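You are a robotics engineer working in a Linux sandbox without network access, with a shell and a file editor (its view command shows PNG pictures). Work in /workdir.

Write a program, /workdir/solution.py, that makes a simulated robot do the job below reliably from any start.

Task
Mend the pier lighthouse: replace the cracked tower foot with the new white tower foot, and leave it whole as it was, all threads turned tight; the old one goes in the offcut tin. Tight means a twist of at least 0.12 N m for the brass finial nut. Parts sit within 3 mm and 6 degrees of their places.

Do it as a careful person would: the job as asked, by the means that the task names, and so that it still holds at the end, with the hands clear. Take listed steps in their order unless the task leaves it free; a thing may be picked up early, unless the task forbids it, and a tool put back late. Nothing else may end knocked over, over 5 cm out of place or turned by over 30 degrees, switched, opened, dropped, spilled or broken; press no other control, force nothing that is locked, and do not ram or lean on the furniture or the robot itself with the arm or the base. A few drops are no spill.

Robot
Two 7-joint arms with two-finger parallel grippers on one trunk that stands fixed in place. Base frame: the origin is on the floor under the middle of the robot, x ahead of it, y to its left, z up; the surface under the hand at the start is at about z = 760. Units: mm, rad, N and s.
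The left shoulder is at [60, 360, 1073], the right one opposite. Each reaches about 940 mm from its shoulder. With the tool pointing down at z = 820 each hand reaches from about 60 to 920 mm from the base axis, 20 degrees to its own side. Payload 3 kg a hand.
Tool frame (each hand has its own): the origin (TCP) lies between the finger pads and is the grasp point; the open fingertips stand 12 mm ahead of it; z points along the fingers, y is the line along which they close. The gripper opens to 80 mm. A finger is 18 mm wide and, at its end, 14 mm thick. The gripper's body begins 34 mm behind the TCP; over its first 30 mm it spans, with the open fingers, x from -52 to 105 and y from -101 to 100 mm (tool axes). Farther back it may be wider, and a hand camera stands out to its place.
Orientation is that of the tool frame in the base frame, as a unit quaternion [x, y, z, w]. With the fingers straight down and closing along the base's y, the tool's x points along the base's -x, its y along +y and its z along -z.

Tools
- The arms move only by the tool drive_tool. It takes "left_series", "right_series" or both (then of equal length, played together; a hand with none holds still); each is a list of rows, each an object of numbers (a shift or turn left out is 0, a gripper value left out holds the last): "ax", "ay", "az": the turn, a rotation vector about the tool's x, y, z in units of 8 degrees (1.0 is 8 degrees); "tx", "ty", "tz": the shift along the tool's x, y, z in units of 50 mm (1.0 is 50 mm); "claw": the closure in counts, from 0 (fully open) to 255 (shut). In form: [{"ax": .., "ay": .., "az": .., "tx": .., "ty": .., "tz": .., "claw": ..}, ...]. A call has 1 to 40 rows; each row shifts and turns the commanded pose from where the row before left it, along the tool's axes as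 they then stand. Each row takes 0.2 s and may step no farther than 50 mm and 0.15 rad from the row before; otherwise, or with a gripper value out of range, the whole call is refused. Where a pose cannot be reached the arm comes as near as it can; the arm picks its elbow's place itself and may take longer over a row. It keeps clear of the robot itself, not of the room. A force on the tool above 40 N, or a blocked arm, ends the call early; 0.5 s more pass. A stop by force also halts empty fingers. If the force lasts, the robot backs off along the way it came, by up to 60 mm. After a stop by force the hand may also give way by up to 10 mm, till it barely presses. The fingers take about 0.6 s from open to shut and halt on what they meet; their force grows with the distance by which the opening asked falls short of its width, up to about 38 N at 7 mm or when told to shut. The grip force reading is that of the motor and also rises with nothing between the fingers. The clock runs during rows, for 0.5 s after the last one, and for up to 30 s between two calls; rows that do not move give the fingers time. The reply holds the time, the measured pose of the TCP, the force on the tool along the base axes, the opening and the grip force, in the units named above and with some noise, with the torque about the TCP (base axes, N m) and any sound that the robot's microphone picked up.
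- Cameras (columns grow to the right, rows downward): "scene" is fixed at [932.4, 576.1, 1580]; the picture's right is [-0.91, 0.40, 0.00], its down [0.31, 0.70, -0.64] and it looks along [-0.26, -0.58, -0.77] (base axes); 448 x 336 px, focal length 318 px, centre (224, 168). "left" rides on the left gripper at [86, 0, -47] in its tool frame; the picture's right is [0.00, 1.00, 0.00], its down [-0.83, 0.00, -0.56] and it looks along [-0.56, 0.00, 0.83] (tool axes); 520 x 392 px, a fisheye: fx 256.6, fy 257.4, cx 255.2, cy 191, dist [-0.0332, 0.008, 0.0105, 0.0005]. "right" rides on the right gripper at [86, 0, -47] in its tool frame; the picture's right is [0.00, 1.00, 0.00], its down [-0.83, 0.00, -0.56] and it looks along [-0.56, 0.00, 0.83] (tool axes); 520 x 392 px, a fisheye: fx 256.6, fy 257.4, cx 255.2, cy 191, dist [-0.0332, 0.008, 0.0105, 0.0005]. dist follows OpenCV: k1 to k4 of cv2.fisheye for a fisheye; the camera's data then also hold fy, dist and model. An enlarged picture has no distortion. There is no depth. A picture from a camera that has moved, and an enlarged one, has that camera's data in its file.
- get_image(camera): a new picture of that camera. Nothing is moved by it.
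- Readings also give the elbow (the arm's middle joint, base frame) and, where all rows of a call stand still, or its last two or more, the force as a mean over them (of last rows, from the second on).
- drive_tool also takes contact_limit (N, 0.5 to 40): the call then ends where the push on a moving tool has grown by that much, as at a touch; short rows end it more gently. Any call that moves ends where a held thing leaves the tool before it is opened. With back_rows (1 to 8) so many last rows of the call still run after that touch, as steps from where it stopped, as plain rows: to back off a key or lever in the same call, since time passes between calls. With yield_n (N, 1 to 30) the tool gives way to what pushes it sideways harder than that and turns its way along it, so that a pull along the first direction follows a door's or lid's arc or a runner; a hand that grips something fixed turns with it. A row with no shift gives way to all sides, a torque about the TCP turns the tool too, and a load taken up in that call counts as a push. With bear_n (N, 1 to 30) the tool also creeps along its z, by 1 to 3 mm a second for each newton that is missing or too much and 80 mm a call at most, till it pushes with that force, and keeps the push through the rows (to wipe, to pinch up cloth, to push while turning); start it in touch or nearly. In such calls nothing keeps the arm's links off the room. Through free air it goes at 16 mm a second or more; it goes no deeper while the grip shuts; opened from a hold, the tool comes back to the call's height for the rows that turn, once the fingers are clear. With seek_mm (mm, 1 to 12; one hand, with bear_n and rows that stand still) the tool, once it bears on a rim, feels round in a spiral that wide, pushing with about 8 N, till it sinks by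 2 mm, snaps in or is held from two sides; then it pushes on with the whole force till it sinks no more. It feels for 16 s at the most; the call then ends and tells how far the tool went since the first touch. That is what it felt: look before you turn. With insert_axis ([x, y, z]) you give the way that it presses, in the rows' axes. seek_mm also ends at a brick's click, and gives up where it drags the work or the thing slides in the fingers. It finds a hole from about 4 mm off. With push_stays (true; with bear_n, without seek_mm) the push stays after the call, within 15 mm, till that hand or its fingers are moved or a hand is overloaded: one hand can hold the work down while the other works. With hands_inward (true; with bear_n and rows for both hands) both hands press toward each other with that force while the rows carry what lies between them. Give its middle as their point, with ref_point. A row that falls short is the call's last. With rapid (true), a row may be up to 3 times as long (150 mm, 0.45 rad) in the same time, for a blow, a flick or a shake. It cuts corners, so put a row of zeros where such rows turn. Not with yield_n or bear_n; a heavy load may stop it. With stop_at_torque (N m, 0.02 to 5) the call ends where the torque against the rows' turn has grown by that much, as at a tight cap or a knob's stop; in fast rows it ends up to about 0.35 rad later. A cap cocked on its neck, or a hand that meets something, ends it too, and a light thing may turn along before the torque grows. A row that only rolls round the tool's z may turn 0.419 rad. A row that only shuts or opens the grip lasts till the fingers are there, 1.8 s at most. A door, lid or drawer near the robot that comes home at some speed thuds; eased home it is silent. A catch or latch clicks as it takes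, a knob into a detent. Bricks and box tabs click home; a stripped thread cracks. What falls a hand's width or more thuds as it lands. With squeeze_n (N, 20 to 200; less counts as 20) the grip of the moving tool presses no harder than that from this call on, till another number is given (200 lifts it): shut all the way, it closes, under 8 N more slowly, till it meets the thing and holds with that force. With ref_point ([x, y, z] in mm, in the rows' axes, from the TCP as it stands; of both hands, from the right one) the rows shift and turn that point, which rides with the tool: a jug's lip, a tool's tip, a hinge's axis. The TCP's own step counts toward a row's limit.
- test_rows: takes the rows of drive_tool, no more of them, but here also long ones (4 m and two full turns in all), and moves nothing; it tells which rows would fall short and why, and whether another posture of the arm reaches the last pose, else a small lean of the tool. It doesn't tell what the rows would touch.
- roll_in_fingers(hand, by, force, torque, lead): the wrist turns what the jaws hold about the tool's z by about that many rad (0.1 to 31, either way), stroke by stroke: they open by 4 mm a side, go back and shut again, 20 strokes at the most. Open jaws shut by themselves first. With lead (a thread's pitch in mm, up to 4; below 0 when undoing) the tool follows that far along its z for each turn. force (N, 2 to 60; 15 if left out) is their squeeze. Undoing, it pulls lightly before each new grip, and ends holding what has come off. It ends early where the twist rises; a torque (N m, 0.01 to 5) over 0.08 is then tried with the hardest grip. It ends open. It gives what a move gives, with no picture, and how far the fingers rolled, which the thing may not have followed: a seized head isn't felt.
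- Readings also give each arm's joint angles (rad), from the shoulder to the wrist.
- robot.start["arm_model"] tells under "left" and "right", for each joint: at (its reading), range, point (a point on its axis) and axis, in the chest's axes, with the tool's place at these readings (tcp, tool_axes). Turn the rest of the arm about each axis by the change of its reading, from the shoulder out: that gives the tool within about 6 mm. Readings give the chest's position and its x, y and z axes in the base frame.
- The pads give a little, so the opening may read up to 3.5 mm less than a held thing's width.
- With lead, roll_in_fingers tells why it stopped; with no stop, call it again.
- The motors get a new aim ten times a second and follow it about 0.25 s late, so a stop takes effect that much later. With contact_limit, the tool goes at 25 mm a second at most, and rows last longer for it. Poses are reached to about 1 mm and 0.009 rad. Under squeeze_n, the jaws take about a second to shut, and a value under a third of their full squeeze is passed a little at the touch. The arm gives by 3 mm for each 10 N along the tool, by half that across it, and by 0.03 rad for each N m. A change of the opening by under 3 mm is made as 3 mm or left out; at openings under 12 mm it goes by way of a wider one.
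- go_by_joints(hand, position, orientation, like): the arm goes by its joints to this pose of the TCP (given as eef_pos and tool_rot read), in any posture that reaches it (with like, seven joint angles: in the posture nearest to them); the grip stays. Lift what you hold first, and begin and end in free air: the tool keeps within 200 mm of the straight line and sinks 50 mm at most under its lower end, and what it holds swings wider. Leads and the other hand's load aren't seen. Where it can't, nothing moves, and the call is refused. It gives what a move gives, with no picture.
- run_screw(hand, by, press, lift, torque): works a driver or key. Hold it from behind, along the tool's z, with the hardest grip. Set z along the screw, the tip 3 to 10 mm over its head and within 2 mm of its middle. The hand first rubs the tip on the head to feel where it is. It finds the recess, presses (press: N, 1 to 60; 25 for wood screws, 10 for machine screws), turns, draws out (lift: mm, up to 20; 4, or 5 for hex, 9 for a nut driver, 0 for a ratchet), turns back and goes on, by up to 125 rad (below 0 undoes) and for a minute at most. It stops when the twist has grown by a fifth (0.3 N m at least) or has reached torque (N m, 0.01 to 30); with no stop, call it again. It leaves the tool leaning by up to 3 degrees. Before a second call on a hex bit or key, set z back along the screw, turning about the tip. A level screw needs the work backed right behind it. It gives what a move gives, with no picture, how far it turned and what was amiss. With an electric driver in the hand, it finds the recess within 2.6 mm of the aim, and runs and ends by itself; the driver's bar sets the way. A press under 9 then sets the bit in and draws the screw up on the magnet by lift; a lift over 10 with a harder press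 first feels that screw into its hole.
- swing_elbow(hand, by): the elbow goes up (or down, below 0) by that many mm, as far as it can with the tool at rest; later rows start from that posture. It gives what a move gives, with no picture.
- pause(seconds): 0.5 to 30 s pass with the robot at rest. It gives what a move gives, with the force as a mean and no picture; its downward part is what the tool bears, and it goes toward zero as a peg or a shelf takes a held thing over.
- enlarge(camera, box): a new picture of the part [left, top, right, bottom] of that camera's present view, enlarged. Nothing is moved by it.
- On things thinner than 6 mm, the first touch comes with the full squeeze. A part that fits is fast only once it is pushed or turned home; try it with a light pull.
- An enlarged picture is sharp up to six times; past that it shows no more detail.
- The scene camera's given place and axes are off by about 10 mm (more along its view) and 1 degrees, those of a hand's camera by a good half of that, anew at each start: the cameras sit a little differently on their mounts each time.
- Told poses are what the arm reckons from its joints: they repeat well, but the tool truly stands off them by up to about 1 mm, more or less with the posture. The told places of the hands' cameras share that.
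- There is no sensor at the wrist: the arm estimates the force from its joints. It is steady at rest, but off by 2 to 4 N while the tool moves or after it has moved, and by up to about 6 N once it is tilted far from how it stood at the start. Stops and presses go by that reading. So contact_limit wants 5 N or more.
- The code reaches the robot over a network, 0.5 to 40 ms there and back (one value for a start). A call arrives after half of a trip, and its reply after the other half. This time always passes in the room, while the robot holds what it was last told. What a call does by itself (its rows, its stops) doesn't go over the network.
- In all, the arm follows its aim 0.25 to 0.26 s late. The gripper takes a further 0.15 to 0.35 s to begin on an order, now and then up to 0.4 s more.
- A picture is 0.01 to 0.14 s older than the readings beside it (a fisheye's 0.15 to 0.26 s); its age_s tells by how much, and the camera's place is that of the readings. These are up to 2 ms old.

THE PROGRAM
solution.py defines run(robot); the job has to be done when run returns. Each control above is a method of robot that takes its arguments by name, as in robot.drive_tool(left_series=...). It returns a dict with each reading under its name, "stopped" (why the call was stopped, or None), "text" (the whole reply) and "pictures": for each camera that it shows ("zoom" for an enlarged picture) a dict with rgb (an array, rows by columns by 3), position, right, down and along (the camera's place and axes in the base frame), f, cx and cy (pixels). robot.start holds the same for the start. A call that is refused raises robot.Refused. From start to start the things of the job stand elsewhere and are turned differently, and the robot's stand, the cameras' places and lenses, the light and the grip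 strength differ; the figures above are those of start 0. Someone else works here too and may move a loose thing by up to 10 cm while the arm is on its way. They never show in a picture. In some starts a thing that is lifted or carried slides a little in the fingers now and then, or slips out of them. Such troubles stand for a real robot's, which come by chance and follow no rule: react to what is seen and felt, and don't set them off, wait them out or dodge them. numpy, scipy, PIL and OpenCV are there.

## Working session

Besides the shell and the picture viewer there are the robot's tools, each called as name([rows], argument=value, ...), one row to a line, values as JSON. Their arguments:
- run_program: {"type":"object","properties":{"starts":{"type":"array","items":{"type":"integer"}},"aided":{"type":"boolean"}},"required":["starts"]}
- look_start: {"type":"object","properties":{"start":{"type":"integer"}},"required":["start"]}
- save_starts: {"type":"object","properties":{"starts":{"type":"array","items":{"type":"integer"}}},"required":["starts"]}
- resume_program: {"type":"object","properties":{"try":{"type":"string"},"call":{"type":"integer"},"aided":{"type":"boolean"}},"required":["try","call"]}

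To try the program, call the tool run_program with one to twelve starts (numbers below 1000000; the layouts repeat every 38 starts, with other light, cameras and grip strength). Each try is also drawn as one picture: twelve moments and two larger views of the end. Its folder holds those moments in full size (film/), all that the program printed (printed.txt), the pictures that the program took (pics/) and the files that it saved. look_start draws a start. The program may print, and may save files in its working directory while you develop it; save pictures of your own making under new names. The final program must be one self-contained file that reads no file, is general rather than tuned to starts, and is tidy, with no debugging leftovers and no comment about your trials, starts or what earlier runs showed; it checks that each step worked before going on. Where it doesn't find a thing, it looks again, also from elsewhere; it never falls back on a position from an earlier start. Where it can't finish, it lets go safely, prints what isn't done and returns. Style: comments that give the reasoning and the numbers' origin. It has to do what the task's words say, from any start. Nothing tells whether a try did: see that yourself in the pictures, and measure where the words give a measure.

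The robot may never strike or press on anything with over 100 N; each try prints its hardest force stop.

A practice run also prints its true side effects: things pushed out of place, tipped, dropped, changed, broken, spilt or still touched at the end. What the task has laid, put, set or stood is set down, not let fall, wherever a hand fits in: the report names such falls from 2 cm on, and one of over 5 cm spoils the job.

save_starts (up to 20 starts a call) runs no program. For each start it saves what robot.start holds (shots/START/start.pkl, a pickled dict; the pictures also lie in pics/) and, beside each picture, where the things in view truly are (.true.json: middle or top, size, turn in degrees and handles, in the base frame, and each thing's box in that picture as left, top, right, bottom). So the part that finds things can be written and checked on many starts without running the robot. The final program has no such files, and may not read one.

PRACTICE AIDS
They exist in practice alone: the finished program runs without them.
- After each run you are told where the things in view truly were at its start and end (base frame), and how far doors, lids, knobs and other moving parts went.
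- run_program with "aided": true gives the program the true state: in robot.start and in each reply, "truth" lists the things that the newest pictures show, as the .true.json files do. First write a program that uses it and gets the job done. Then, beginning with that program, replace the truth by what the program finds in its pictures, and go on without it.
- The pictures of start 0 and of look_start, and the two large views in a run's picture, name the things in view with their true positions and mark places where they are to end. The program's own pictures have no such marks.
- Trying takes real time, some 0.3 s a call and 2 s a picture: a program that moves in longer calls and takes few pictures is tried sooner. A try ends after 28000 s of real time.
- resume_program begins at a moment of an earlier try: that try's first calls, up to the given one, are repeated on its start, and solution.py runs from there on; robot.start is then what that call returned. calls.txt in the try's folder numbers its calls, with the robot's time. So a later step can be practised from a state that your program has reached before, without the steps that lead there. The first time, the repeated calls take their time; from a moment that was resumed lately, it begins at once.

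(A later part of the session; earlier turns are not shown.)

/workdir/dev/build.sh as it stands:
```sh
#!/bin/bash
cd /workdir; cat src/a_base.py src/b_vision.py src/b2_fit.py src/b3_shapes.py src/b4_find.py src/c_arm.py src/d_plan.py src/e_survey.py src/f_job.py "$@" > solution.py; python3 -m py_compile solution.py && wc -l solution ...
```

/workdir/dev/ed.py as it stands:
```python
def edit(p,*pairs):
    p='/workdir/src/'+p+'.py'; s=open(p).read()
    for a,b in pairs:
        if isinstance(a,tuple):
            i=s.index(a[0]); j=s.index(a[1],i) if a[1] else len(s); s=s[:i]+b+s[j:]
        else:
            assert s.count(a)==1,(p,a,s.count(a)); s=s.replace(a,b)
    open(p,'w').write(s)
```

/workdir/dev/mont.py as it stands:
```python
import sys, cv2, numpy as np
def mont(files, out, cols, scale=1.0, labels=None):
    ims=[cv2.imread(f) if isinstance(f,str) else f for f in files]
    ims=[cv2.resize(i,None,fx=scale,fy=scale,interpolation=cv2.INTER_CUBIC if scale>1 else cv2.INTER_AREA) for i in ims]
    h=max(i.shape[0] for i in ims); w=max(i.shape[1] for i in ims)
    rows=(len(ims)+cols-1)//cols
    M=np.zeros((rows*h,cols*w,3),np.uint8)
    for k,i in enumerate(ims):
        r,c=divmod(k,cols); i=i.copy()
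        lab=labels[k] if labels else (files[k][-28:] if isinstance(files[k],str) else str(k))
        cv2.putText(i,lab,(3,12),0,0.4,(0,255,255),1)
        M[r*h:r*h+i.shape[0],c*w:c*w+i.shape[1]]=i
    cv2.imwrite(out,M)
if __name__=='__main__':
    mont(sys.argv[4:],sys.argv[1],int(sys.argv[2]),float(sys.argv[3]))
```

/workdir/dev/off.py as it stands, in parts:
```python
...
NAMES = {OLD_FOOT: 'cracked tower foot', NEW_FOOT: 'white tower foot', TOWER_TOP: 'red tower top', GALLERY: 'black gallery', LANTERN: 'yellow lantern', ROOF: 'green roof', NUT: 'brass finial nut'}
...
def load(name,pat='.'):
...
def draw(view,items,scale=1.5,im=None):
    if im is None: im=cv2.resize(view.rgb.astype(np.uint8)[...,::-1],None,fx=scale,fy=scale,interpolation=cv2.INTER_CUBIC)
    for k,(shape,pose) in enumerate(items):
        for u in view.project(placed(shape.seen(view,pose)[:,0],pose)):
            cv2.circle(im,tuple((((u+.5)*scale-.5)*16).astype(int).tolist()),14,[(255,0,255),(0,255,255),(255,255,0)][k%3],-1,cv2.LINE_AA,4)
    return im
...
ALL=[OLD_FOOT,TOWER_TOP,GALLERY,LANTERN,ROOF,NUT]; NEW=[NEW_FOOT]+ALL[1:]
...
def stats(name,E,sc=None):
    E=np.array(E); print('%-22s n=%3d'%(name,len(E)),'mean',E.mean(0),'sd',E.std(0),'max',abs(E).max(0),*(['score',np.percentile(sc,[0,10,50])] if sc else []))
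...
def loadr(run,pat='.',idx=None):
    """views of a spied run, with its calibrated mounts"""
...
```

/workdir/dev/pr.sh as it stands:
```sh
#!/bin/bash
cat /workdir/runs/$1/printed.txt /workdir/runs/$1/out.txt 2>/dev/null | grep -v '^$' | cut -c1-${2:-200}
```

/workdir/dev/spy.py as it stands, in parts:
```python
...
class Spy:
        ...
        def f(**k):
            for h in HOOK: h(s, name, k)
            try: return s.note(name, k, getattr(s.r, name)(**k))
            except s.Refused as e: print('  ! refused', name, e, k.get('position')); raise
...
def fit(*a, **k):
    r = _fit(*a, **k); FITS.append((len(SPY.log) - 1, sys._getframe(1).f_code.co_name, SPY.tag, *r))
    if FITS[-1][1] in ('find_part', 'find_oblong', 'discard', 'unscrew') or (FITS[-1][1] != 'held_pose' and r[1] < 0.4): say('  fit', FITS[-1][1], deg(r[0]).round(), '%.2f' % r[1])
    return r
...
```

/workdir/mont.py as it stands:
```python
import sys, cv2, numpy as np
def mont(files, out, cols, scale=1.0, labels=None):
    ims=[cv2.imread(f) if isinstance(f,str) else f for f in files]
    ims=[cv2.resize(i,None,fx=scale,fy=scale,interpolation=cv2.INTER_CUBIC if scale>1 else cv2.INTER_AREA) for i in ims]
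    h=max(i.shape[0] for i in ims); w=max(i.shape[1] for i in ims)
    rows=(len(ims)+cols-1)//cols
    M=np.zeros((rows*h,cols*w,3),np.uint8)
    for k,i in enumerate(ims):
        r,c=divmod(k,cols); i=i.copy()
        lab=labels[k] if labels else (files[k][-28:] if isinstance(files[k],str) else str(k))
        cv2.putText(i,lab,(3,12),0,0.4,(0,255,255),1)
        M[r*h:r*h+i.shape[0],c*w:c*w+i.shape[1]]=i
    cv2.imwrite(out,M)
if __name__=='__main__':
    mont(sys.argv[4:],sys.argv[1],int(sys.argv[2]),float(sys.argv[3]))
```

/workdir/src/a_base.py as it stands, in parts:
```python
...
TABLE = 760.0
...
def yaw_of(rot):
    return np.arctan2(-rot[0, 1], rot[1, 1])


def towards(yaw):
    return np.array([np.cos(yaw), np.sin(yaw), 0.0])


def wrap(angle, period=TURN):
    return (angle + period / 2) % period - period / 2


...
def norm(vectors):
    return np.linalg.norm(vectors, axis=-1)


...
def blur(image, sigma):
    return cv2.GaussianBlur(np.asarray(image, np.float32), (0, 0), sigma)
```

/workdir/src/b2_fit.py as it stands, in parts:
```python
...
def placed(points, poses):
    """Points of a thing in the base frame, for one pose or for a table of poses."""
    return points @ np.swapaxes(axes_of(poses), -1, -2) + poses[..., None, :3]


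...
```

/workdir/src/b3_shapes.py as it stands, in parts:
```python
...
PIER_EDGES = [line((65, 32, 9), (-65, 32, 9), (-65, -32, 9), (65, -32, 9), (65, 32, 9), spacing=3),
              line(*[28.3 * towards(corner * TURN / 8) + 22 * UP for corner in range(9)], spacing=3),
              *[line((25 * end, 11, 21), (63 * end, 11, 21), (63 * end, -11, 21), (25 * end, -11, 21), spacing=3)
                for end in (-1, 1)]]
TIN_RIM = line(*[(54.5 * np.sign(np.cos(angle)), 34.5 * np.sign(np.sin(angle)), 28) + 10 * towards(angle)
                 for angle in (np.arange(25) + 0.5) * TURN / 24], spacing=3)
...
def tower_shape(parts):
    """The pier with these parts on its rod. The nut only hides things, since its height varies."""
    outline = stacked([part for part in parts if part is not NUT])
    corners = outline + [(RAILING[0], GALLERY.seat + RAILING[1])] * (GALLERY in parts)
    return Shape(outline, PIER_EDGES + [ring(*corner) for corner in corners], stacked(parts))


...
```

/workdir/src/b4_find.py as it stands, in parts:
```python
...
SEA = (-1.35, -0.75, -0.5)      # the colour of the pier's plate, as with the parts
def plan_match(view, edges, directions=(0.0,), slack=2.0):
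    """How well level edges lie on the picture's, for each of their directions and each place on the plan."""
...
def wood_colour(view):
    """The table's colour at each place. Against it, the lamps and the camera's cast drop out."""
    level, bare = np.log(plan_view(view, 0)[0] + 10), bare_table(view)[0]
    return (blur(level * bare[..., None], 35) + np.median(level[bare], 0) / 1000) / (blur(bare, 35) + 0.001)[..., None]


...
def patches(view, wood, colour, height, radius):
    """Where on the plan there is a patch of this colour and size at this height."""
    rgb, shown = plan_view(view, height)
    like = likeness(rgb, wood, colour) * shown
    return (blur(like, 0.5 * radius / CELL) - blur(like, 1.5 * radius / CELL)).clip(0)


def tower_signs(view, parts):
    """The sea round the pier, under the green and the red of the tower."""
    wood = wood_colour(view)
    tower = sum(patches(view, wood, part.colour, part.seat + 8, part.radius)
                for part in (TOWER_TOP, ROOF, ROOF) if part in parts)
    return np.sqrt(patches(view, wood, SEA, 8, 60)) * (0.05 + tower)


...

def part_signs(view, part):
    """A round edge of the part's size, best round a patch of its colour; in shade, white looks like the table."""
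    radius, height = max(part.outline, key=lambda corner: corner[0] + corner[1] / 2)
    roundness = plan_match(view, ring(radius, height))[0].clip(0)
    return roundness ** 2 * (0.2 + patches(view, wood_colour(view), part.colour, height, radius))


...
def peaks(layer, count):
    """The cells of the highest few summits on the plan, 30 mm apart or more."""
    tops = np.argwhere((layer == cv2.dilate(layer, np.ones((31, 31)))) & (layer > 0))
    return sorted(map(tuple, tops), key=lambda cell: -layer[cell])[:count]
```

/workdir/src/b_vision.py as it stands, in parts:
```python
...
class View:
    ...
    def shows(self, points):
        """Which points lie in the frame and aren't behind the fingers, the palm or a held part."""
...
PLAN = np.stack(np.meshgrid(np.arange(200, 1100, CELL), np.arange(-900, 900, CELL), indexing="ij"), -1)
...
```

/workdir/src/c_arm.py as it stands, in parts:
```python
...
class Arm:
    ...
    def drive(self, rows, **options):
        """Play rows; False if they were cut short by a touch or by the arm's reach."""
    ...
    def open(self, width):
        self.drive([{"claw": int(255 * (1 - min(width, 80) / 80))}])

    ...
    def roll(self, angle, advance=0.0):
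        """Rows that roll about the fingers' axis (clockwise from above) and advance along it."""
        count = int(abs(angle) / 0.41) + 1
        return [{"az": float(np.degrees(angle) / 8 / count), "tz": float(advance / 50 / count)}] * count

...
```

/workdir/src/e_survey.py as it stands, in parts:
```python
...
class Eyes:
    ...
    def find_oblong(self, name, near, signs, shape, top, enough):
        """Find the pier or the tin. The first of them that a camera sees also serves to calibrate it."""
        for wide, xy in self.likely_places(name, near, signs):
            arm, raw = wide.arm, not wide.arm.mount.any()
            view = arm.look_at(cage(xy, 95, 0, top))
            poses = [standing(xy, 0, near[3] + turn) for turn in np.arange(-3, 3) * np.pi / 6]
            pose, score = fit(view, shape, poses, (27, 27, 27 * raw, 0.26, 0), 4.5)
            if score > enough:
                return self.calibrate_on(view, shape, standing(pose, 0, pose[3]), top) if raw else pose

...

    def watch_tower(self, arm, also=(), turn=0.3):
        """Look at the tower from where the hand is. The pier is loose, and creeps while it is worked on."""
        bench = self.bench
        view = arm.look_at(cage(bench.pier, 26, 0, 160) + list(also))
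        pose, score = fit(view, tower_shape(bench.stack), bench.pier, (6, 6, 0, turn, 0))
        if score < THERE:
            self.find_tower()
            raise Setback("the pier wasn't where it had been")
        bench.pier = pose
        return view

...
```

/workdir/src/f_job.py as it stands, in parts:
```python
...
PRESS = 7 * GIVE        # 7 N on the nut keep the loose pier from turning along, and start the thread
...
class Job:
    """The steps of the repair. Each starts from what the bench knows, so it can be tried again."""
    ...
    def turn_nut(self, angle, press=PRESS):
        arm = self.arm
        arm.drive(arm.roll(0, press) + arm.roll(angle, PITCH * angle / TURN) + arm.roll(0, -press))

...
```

View /workdir/v/a.png

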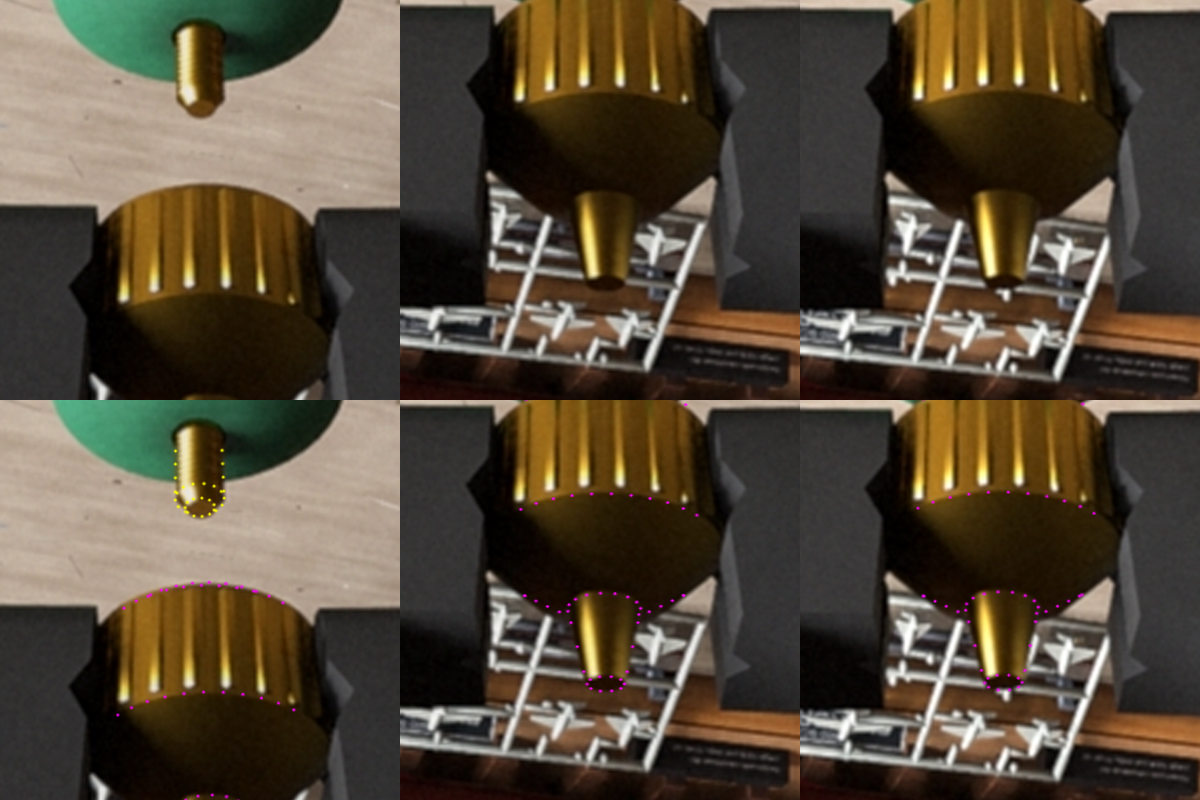

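```bash
cd /workdir/dev && ./pr.sh 025_start213 120 | grep "find_oblong" | awk '$NF>0.28' | head -20; OMP_NUM_THREADS=1 python3 - <<'E'
from off import *
V=loadr('025_start213','find_tower',range(266,300))
F=pickle.load(open('/workdir/runs/025_start213/fits.pkl','rb')); ims=[]
for v in V[:4]:
    ims.append(cv2.resize(draw(v,[(tower_shape([]),f[3]) for f in F if f[0]==v.i],1),(520,400)))
sg=tower_signs(V[0],[]); print([(PLAN[c],round(float(sg[c]),3)) for c in peaks(sg,6)])
cv2.imwrite('/workdir/v/a.png',np.vstack([np.hstack(ims[:2]),np.hstack(ims[2:4])]))
print([(f[0],f[3][:2].round(),round(float(f[4]),2)) for f in F if f[0]>270 and f[1]=='find_oblong' and norm(f[3][:2]-[476,-53])<80])
E
```

```text
 10  20.9   fit find_oblong [479. -55. 759. -46.   0.] 0.44
 37  61.6   fit find_oblong [ 600. -559.  760.  -96.    0.] 0.58
281 412.2   fit find_oblong [ 795. -241.  760.   -1.    0.] 0.37
  ! 509 put_on/thread/watch_tower/find_tower/find_oblong/likely_places/look_over:new foot go_by_joints None None
[(array([846., 714.]), 0.033), (array([1098.,  688.]), 0.032), (array([926., 812.]), 0.03), (array([ 840., -798.]), 0.025), (array([438., -44.]), 0.02), (array([ 912., -900.]), 0.014)]
[(277, array([469., -48.]), 0.07), (334, array([500., -98.]), 0.07), (356, array([512., -92.]), 0.09), (390, array([522., -56.]), 0.1), (410, array([462., -66.]), 0.05), (444, array([468., -42.]), 0.08), (466, array([505., -90.]), 0.13), (498, array([442., -27.]), 0.09)]
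```

View /workdir/v/a.png

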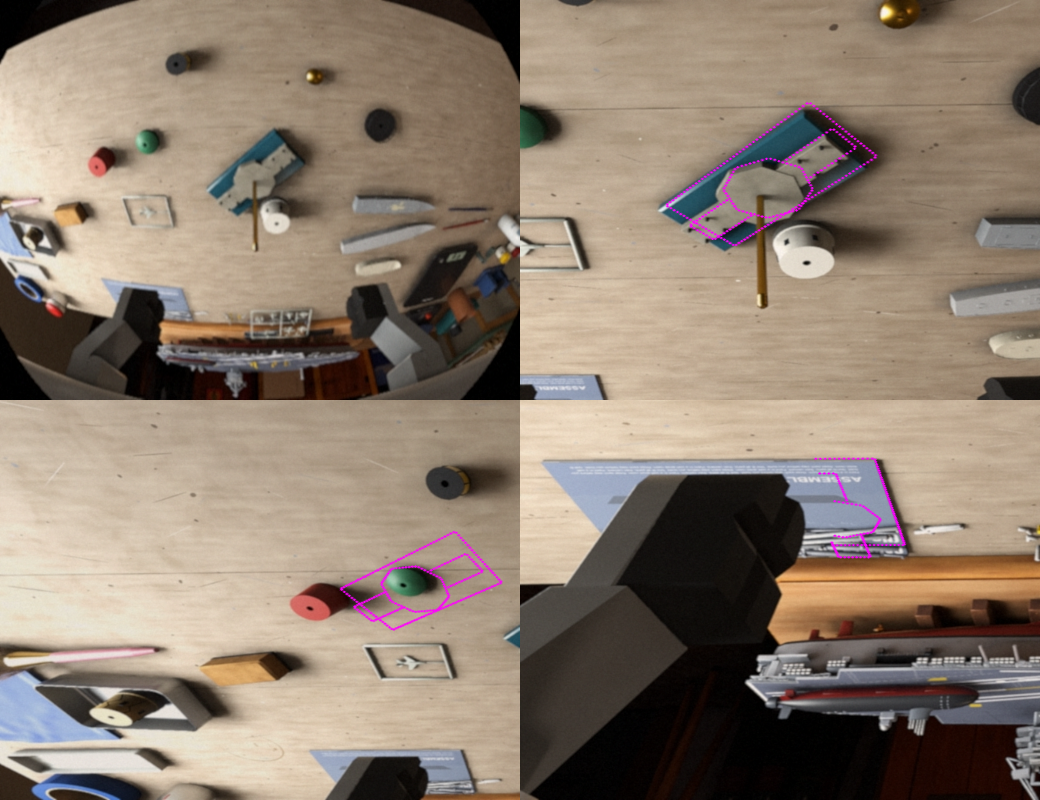

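```bash
cd /workdir/dev && python3 - <<'E'
from ed import edit
edit('b4_find',
 (('def tower_signs','def part_signs'),'''def oblong_signs(view, outline):
    return plan_match(view, outline, np.arange(30) * np.pi / 30).max(0).clip(0) ** 3


def tin_signs(view):
    return oblong_signs(view, TIN_RIM)


def tower_signs(view, parts):
    """The sea's colour, together with the outline of its plate or the green and the red of the tower."""
    wood = wood_colour(view)
    tower = sum(patches(view, wood, part.colour, part.seat + 8, part.radius)
                for part in (TOWER_TOP, ROOF, ROOF) if part in parts)
    return np.sqrt(patches(view, wood, SEA, 8, 60)) * (oblong_signs(view, PIER_EDGES[0]) + tower)


'''))
edit('e_survey',
 ('            if score > enough:\n','            if score > enough and view.shows(placed(shape.edges[0][:, 0], pose)).mean() > 0.7:\n'),
 ('def watch_tower(self, arm, also=(), turn=0.3):','def watch_tower(self, arm, also=(), turns=(0.0,)):'),
 ('''        pose, score = fit(view, tower_shape(bench.stack), bench.pier, (6, 6, 0, turn, 0))
''','''        poses = [bench.pier + [0, 0, 0, turn, 0] for turn in turns]
        pose, score = fit(view, tower_shape(bench.stack), poses, (6, 6, 0, 0.15, 0))
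'''))
E
cat > ts.py <<'E'
from off import *
import json
if sys.argv[1]=='shots':
  E=[]
  for f in sorted(glob.glob('/workdir/shots/*/start.pkl')):
    class R: start=pickle.load(open(f,'rb'))
    J=json.load(open(glob.glob(f[:-9]+'pics/*scene.true.json')[0])); J=J if isinstance(J,list) else J.get('things',J)
    t=[t for t in J if t['name']=='model pier']
    if not t: continue
    layer=sum(blur(cv2.dilate(tower_signs(v,ALL),np.ones((9,9))),3) for v in Job(R).first_views); d=norm(PLAN-t[0]['centre'][:2])
    E.append((d.ravel()[layer.argmax()],layer[d>120].max()/layer[d<50].max()))
  E=np.array(E); print(len(E),np.sort(E[:,0])[-5:],np.sort(E[:,1])[-5:])
else:
  D={}
  for run in sorted(glob.glob('/workdir/runs/02[035]_*')):
    for v in loadr(run.split('/')[-1],'look_over')[:14]:
        p=np.array(v.T['model pier']['centre'][:2])
        if norm(v.pos[:2]+90*towards(yaw_of(v.rot))[:2]-p)>200: continue
        st=[q for q in NAMES if norm(v.T[NAMES[q]]['centre'][:2]-p)<5]
        for key,s in [(len(st),st)]+[('blind',[])]*(len(st)>4 and v.i<40):
            sg=tower_signs(v,s)*np.exp(-(norm(PLAN-p)/350)**2); d=norm(PLAN-p)
            D.setdefault(str(key),[]).append((d.ravel()[sg.argmax()],sg[d>30].max()/sg[d<20].max()))
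  for k,E in sorted(D.items()): E=np.array(E); print(k,len(E),np.sort(E[:,0])[-4:],np.sort(E[:,1])[-4:])
E
cat > hd.py <<'E'
from off import *
for name,turns in (('3',(-.3,0,.3)),('6',np.arange(-4,2)*.3)):
  E=[];t0=time.time()
  for run in ('025_start215','025_start219','025_start227','025_start220','023_start8'):
    F={f[0]:f[3] for f in pickle.load(open('/workdir/runs/%s/fits.pkl'%run,'rb')) if f[1]=='watch_tower'}
    V=[v for v in loadr(run,'watch_tower') if ('grip_nut' in v.tag)==(name=='6')]
    for k,v in enumerate(V[-14::2]+V[:-14:4]):
        p=F[v.i].copy(); h=np.radians(v.T['model pier']['yaw']); p[3]=h+([0,.2,.5,.8,1.1] if name=='6' else [0,.1,-.2,.35,-.4])[k%5]
        st=[q for q in NAMES if norm(v.T[NAMES[q]]['centre'][:2]-p[:2])<5 and v.T[NAMES[q]]['foot_top_z'][0]<TABLE+q.seat+6]
        v.held=v.part if 'thread' in v.tag else None
        q,s=fit(v,tower_shape(st),[p+[0,0,0,t,0] for t in turns],(6,6,0,.15,0)); E.append([wrap(q[3]-h,np.pi)*57.3,norm(q[:2]-p[:2]),s])
        if abs(E[-1][0])>3: print(run,v.i,v.tag,k%5,np.array(E[-1]))
  stats(name,E); print(time.time()-t0)
E
export OMP_NUM_THREADS=1 OPENBLAS_NUM_THREADS=1; (python3 ts.py shots; python3 hd.py) 2>&1 | tail -20 & python3 ts.py runs 2>&1 | tail; wait
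```

```text
40 [19.65 20.52 34.23 35.01 35.47] [0.3  0.31 0.34 0.35 0.38]
3                      n= 45 mean [-0.05  0.02  0.54] sd [0.41 0.05 0.06] max [1.19 0.33 0.7 ]
25.426963090896606
6                      n= 55 mean [-0.01  0.01  0.55] sd [0.41 0.02 0.05] max [1.12 0.09 0.65]
86.73194885253906
Still running in the background as job /tmp/bash_jobs.1000/ba40add531c7 (pid 7308).
```

```bash
cd /workdir/dev && sleep 200; cat /tmp/bash_jobs.1000/ba40add531c7/stdout | tail -8; python3 - <<'E'
from ed import edit
edit('e_survey',('turns=(0.0,)','turned=(-0.3, 0, 0.3)'),('for turn in turns]','for turn in turned]'))
edit('f_job',
 ('self.eyes.watch_tower(arm, turn=0.6)','self.eyes.watch_tower(arm, turned=0.3 * np.arange(-3, 2))'),
 ('''            if times_firm:
                self.turn_nut(0.35, PRESS / 3)
''','''            arm.drive(arm.roll(0, PRESS / 2) + arm.roll(0.35 if times_firm else 0))
'''))
E
grep -n "turn_nut\|def tighten" ../src/f_job.py; python3 - <<'E'
import pickle
L=pickle.load(open('/workdir/runs/025_start219/log.pkl','rb'))
print([(l[1]['strokes'],l[1]['fingers rolled'],round(l[2]['time']-L[i-1][2]['time'],1)) for i,l in enumerate(L) if l[4]=='roll_in_fingers'])
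E
```

```text
0 17 [3.16 3.16 4.12 4.24] [0.32 0.37 0.4  0.44]
1 19 [ 3.16  3.16  4.24 15.62] [0.35 0.39 0.63 0.85]
2 7 [3.16 3.16 3.16 4.47] [0.14 0.14 0.19 0.34]
3 2 [ 7.21 10.2 ] [0.2 0.2]
4 4 [ 3.61  4.12  6.71 12.21] [0.13 0.19 0.25 0.36]
5 7 [ 8.54  9.22 10.82 12.04] [0.09 0.12 0.14 0.19]
6 91 [14.42 14.56 14.87 15.23] [0.19 0.2  0.2  0.22]
blind 32 [3.61 4.12 4.24 5.  ] [0.57 0.63 0.67 0.67]
244:    def turn_nut(self, angle, press=PRESS):
253:            self.turn_nut(-0.2, press)
265:            self.turn_nut(-STROKE)
275:    def tighten(self):
282:            self.turn_nut(STROKE)
[(1, 0.593, 5.5), (1, 0.593, 5.4), (1, 0.593, 5.4), (1, 0.593, 6.6), (1, 0.593, 6.7), (2, 0.035, 12.0), (1, 0.593, 6.5), (2, 0.035, 12.5), (2, 0.017, 12.1), (2, 0.017, 11.9)]
```

```bash
cd /workdir && cat dev/build.sh && wc -l src/* && cat src/f_job*
```

```text
#!/bin/bash
cd /workdir; cat src/a_base.py src/b_vision.py src/b2_fit.py src/b3_shapes.py src/b4_find.py src/c_arm.py src/d_plan.py src/e_survey.py src/f_job.py "$@" > solution.py; python3 -m py_compile solution.py && wc -l solution.py; python3 -m pyflakes solution.py 2>/dev/null | head
   86 src/a_base.py
  159 src/b2_fit.py
   80 src/b3_shapes.py
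   77 src/b4_find.py
  145 src/b_vision.py
  220 src/c_arm.py
   78 src/d_plan.py
  161 src/e_survey.py
  343 src/f_job.py
 1349 total
# ----------------------------------------------------------------------------- the job

PITCH = 0.8             # of the rod's M5 thread
THREAD = 4.4            # how far over its seat the nut leaves the thread, as pictures show it
STROKE = 5.1            # the last joint's range, less a margin
PRESS = 7 * GIVE        # 7 N on the nut keep the loose pier from turning along, and start the thread
NUT_OPEN = 38           # the fingers swing back round the nut with 9 mm to spare
TIGHT = 0.12            # N m, as the task asks


class Job:
    """The steps of the repair. Each starts from what the bench knows, so it can be tried again."""

    def __init__(self, robot):
        self.robot, self.bench = robot, Bench()
        self.arms = [Arm(robot, "right"), Arm(robot, "left")]
        self.eyes = Eyes(self.arms, self.bench)
        self.arm = self.arms[0]     # the one that works on the tower
        self.rod_yaw = 0.0          # and the side from which it does
        self.wound = 0.0            # how far the nut has been turned onto the thread
        self.berth = None           # the pose in which the pier was found
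        pictures = robot.start["pictures"]
        self.first_views = [View(pictures["scene"])] + [View(pictures[arm.name], arm) for arm in self.arms]

    def steps(self):
        """What there is to do: (in words, the step, the part that it needs)."""
        return ([("find the things", self.survey, None)]
                + [("take off the " + part.name, self.take_off, part) for part in UPPER_PARTS[::-1]]
                + [("put the cracked foot in the tin", self.discard, OLD_FOOT)]
                + [("put on the " + part.name, self.put_on, part) for part in [NEW_FOOT, *UPPER_PARTS]]
                + [("set the pier straight", self.put_back, None), ("take the hands away", self.withdraw, None)])

    def attempt(self, step, part):
        for _ in range(10):
            try:
                if part not in [None, *self.bench.stack, *self.bench.places, *(arm.held for arm in self.arms)]:
                    last_seen = self.eyes.active.pos
                    self.eyes.find_tower()      # a falling part may have pushed the pier
                    self.eyes.find_part(part, last_seen)
                return step(part) if part else step()
            except Setback as setback:
                print("Trying again: %s." % setback)
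        raise Trouble("the step kept going wrong")

    def survey(self):
        self.eyes.survey(self.first_views)
        self.arm, self.berth = self.eyes.arm_for(self.bench.pier, self.eyes.active), self.bench.pier

    # Carrying parts

    def approach(self, arm, part, options, above, aside=0.0):
        """Choose among the options and go to so far above it; returns its TCP and orientation."""
        self.eyes.use(arm)
        while True:
            pos, rot = self.bench.stance(arm, part, options)
            try:
                arm.travel(pos + above * UP + aside * towards(yaw_of(rot)), rot, pos)
                return pos, rot
            except Blocked:
                options = [option for option in options
                           if norm(option[1] - pos) > 60 or norm(rotation_vector(option[2] @ rot.T)) > 0.4]

    def take(self, arm, part):
        """Get a part upright into this hand. What only the other hand reaches comes by way of the table."""
        other = self.arms[1 - self.arms.index(arm)]
        if arm.held:
            return
        if other.held or self.eyes.arm_for(self.bench.places.get(part, self.bench.pier), arm) is other:
            self.take(other, part)
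            self.park(other, self.arms)
        if part in self.bench.stack:
            self.lift_off(part)
        else:
            self.pick(arm, part)

    def pick(self, arm, part):
        bench, pose = self.bench, self.bench.places[part]
        if abs(pose[4]) > 0.4:
            self.stand_up(arm, part)
        # Gripped as it was taken off, it goes back turned as it was.
        liked = self.rod_yaw + bench.headings.get(part, bench.pier[3]) - bench.pier[3]
        # Where the usual lean leaves no room, the hand takes another and brings the part into the open.
        options = [option for lean in (0.0, LEAN / 2, LEAN)
                   for option in turns(at(pose, TABLE + part.grip), liked, lean, cost=6 * (lean != part.lean))]
        if part is NEW_FOOT:    # at the edge of the arm's reach, the pads can also take it short of its axis
            options += [(cost + 1, pos + 6 * towards(yaw_of(rot)), rot) for cost, pos, rot in options]
        self.grasp(arm, part, options)
        if abs(arm.lean - part.lean) > 0.1:
            self.park(arm, [arm])
            raise Setback("the %s had to be brought into the open" % part.name)

    def grasp(self, arm, part, options):
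        arm.open(70)
        pos, rot = self.approach(arm, part, options, 45)
        expected = self.bench.places.pop(part)
        pose = self.eyes.watch_part(arm, part, expected)
        pos = at(pos + waist(part, pose) - waist(part, expected), pos[2])
        arm.open(part.width + 14)
        arm.move(pos + 30 * UP, rot)
        if arm.feel_down(pos, rot, 5) > 4:
            raise Setback("something is in the way of the fingers at the %s" % part.name)
        arm.grip(part, self.bench.headings[part])

    def stand_up(self, arm, part):
        """Tip a fallen part toward upright by as much as the hand can swing over the table: from its
        camera nearly touching to its back nearly touching. Set down within 45 degrees, it rights itself."""
        pose, forward, back = self.bench.places[part], np.radians(48), np.radians(-24)
        middle = waist(part, pose)
        pos, step = at(middle, max(middle[2], TABLE + 15)), YAWS[1] if pose[4] > 2.8 else TURN
        self.grasp(arm, part, turns(pos, pose[3], forward, step) + turns(pos, pose[3] + np.pi, back, step))
        arm.lean = back if arm.lean > 0 else forward
        self.park(arm, [arm])
        del self.bench.places[part]
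        raise Setback("the %s had to be stood up" % part.name)

    def park(self, arm, arms):
        """Stand the held part on free table, in reach of these arms."""
        part, options = arm.held, []
        for cost, spot in self.bench.free_spots(arms, self.bench.pier):
            options += turns(at(spot, TABLE + part.grip), yaw_of(arm.rot), arm.lean, cost=cost)
        self.set_down(arm, *self.approach(arm, part, options, 25))

    def set_down(self, arm, pos, rot):
        """Let go only once the table bears the part, then see that it stands."""
        part = arm.held
        if not 1.5 < arm.feel_down(at(pos, TABLE + 8), rot) < part.grip + 12:
            raise Setback("the %s didn't come down on the table" % part.name)
        arm.release(10)
        arm.rise(pos[2] + 45)
        self.bench.headings[part] = arm.twist + yaw_of(rot)
        self.bench.places[part] = self.eyes.watch_part(arm, part, standing(pos))

    # Taking the tower apart

    def lift_off(self, part):
        arm, bench = self.arm, self.bench
        height = TABLE + part.seat + part.grip
        arm.open(70)
        _, rot = self.approach(arm, part, turns(at(bench.pier, height), self.rod_yaw, part.lean), TABLE + 180 - height)
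        self.eyes.watch_tower(arm)
        arm.open(part.width + 16)
        arm.move(at(bench.pier, TABLE + 175), rot)
        if arm.feel_down(at(bench.pier, height), rot, 5) > 4:
            raise Setback("something is in the way of the fingers at the %s" % part.name)
        if part is NUT:
            self.unscrew()
        else:
            self.rod_yaw = yaw_of(rot)
        bench.stack.remove(part)
        arm.grip(part, bench.pier[3])
        arm.move(at(arm.pos, TABLE + TIP + part.grip + 15), step=15.0)

    def take_off(self, part):
        self.take(self.arm, part)
        self.park(self.arm, [self.arm])

    def discard(self, part):
        arm, bench = self.eyes.arm_for(self.bench.tin, self.arm), self.bench
        self.take(arm, part)
        _, rot = self.approach(arm, part, turns(at(bench.tin, TABLE + part.grip), bench.tin[3] + np.pi / 2, part.lean),
                               130, ASIDE)
        pose, score = fit(arm.look_at(cage(bench.tin, 95, 0, 28)), TIN, bench.tin, (6, 6, 0, 0.1, 0))
        if score < SURELY_THERE:
            self.eyes.find_tin()
            raise Setback("the tin wasn't where it had been")
        bench.tin = pose
        arm.move(at(pose, TABLE + part.grip + 50), rot)
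        self.set_down(arm, at(pose, TABLE + part.grip), rot)

    # Building it up again

    def put_on(self, part):
        arm, bench = self.arm, self.bench
        if not (part is NUT and part in bench.stack and self.wound):
            self.take(arm, part)
            self.thread(part)
            self.wound = 0.0
        if part is NUT:
            return self.tighten()
        arm.rise(TABLE + 175)
        height = self.eyes.height_on_rod(self.eyes.watch_tower(arm), part)
        if height is None or height > 3:
            bench.stack.remove(part)
            raise Setback("the %s isn't on its seat" % part.name)

    def thread(self, part):
        """Lead the held part over the rod and down onto its seat; the nut onto the top of the thread."""
        arm, bench = self.arm, self.bench
        liked = bench.pier[3] - arm.twist
        options = turns(at(bench.pier, TABLE + part.seat + part.grip), liked, part.lean, part.repeat)
        self.approach(arm, part, options, TIP + 12 - part.seat, 0 if part is NUT else ASIDE)
        # The bore clears the rod by 0.5 mm. One picture of both the part and the rod's tip
        # gives their distance to 0.3 mm, since the camera's errors are the same for both.
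        view = self.eyes.watch_tower(arm, cage(arm.pos, part.radius + 5, TIP, TIP + 12 + part.height))
        tip = at(search(view, ROD_TIP, bench.pier, (1.5, 1.5, 0, 0, 0), 0.3), TABLE + TIP)
        pose, score = held_pose(view, part)
        if score < THERE or abs(pose[4]) > 0.11:
            self.regrip("the %s has slid in the fingers" % part.name)
        # The rod has room between palm and camera for a few degrees more or less of lean.
        heading = true_heading(view, part, pose, arm.twist + yaw_of(arm.rot))
        rot = facing(yaw_of(arm.rot) + np.clip(wrap(bench.pier[3] - heading, part.repeat), -0.1, 0.1),
                     part.lean and part.lean - np.clip(pose[4], -0.06, 0.04))
        entry, grip = tip - (placed(np.outer((0, part.grip), UP), pose) - arm.pos) @ arm.rot @ rot.T
        for nudge in ((0, 0, 0), (1.2, 0, 0), (-1.2, 0, 0), (0, 1.2, 0), (0, -1.2, 0)):
            for height in (9, 4):       # the second move takes up what the first fell short
                arm.move(entry + nudge + height * UP, rot)
            if arm.feel_down(entry + nudge - 8 * UP, rot) < 6:
                break
        else:
            self.regrip("the %s didn't go onto the rod" % part.name)
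        seat = at(grip + nudge, entry[2] - TIP + part.seat)
        if part is NUT:
            down = (self.eyes.height_on_rod(self.eyes.watch_tower(arm), NUT) or np.inf) < THREAD + 3
        else:
            down = abs(arm.feel_down(seat - 5 * UP, rot, 5) - 5) < 3
        if not down:
            self.regrip("the %s stuck on the rod" % part.name)
        arm.release()
        bench.stack.append(part)

    def regrip(self, why):
        self.park(self.arm, [self.arm])
        self.eyes.find_tower()
        raise Setback(why)

    # The nut

    def grip_nut(self, roll):
        """Swing the open fingers back to this roll and take the nut anew; returns its height over its seat."""
        arm, bench = self.arm, self.bench
        arm.open(NUT_OPEN)
        if norm(arm.pos - at(bench.pier, TABLE + 152)) > 12:
            arm.travel(at(bench.pier, TABLE + 155), facing(yaw_of(arm.rot)))
        arm.drive(arm.roll(roll - arm.rolled))
        height = self.eyes.height_on_rod(self.eyes.watch_tower(arm, turned=0.3 * np.arange(-3, 2)), NUT)
        if height is not None:
            arm.move(at(bench.pier, TABLE + NUT.seat + NUT.grip + np.clip(height, 0, 5)), facing(yaw_of(arm.rot)))
            arm.shut()
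        if abs(arm.gap - NUT.width) > 3:
            bench.stack.remove(NUT)
            raise Setback("the nut isn't on the rod")
        return height

    def turn_nut(self, angle, press=PRESS):
        arm = self.arm
        arm.drive(arm.roll(0, press) + arm.roll(angle, PITCH * angle / TURN) + arm.roll(0, -press))

    def loosen(self):
        """Break the nut loose by a small turn, pressing harder if the pier turns along."""
        for press in (PRESS, 2 * PRESS, 3 * PRESS):
            self.grip_nut(STROKE / 2)
            heading = self.bench.pier[3]
            self.turn_nut(-0.2, press)
            self.eyes.watch_tower(self.arm)
            if self.bench.pier[3] - heading < 0.1:
                return
        raise Trouble("the nut is seized")

    def unscrew(self):
        """Undo the nut till it has stopped rising, then try by a small lift that the pier stays behind."""
        arm, bench, strokes_at_top = self.arm, self.bench, 0
        self.loosen()
        for _ in range(12):
            strokes_at_top += self.grip_nut(STROKE / 2) > THREAD - 0.7
            self.turn_nut(-STROKE)
            if strokes_at_top == 4:
                break
        arm.move(arm.pos + 7 * UP)
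        view = arm.look_at(cage(bench.pier, 26, 0, 167))
        if fit(view, tower_shape(bench.stack), bench.pier, (3, 3, 7.5, 0.1, 0))[0][2] > TABLE + 3.5:
            arm.move(arm.pos - 7 * UP)
            arm.release()
            raise Setback("the nut was still on its thread")

    def tighten(self):
        """Run the nut down by whole strokes while it is surely short of its seat, and then by feel.
        It is firm when it resists the twist asked for, or turns the loose pier along, which takes about
        0.15 N m. For a margin it is twice nipped up as hard as the fingers can, and tried again each time."""
        arm, bench, times_firm = self.arm, self.bench, 0
        while (self.wound + STROKE) * PITCH / TURN < THREAD + 0.2:
            self.grip_nut(-STROKE / 2)
            self.turn_nut(STROKE)
            self.wound += STROKE
        height = self.grip_nut(0)
        for _ in range(40):
            if height > THREAD / 2:
                break
            if times_firm == 3:
                return
            arm.drive(arm.roll(0, PRESS / 2) + arm.roll(0.35 if times_firm else 0))
            heading, resisted = bench.pier[3], arm.wind(0.6, TIGHT, PITCH)
            height = self.grip_nut(0)
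            times_firm = times_firm + 1 if resisted or heading - bench.pier[3] > 0.3 else 0
        arm.release()
        self.wound = 0.0
        raise Setback("the nut didn't run down to the roof")

    # Finishing

    def put_back(self):
        """The pier has crept under the work. Lift it a little by the tight nut and set it as it stood."""
        arm, bench = self.arm, self.bench
        for _ in range(2):
            self.grip_nut(0)
            way, turn = self.berth[:3] - bench.pier[:3], self.berth[3] - bench.pier[3]
            # Far off, it was moved by someone else, and the way back may not be free.
            if norm(way) > 30 or norm(way) < 1.5 and abs(turn) < 0.05:
                break
            over, rot = arm.pos + 4 * UP, rotation(turn * UP) @ arm.rot
            arm.drive(arm.rows([(over, arm.rot), (over + way, rot), (arm.pos + way, rot)], 2.0, pace=0.05))
            bench.pier = self.berth
        arm.open(NUT_OPEN)

    def withdraw(self):
        """See from above that the lighthouse stands whole, and take both hands away."""
        self.eyes.find_tower()
        for arm in self.arms:
            arm.rest()

    def give_up(self):
        """Set down what is held and lift the hands clear, as far as that can be done."""
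        for arm in self.arms:
            with suppress(Trouble, self.robot.Refused):
                if arm.held:
                    self.park(arm, [arm])
            with suppress(Trouble, self.robot.Refused):
                if arm.held:
                    arm.feel_down(at(arm.pos, TABLE), arm.rot, 5)
                arm.release()
                arm.rise(CLEAR)


def run(robot):
    job = Job(robot)
    steps = job.steps()
    for done, (_, step, part) in enumerate(steps):
        try:
            job.attempt(step, part)
        except (Trouble, robot.Refused) as trouble:
            job.give_up()
            print("Stopped: %s. Not done: %s." % (trouble, ", ".join(words for words, _, _ in steps[done:])))
            return
    print("The lighthouse is mended and the cracked foot is in the tin.")
```

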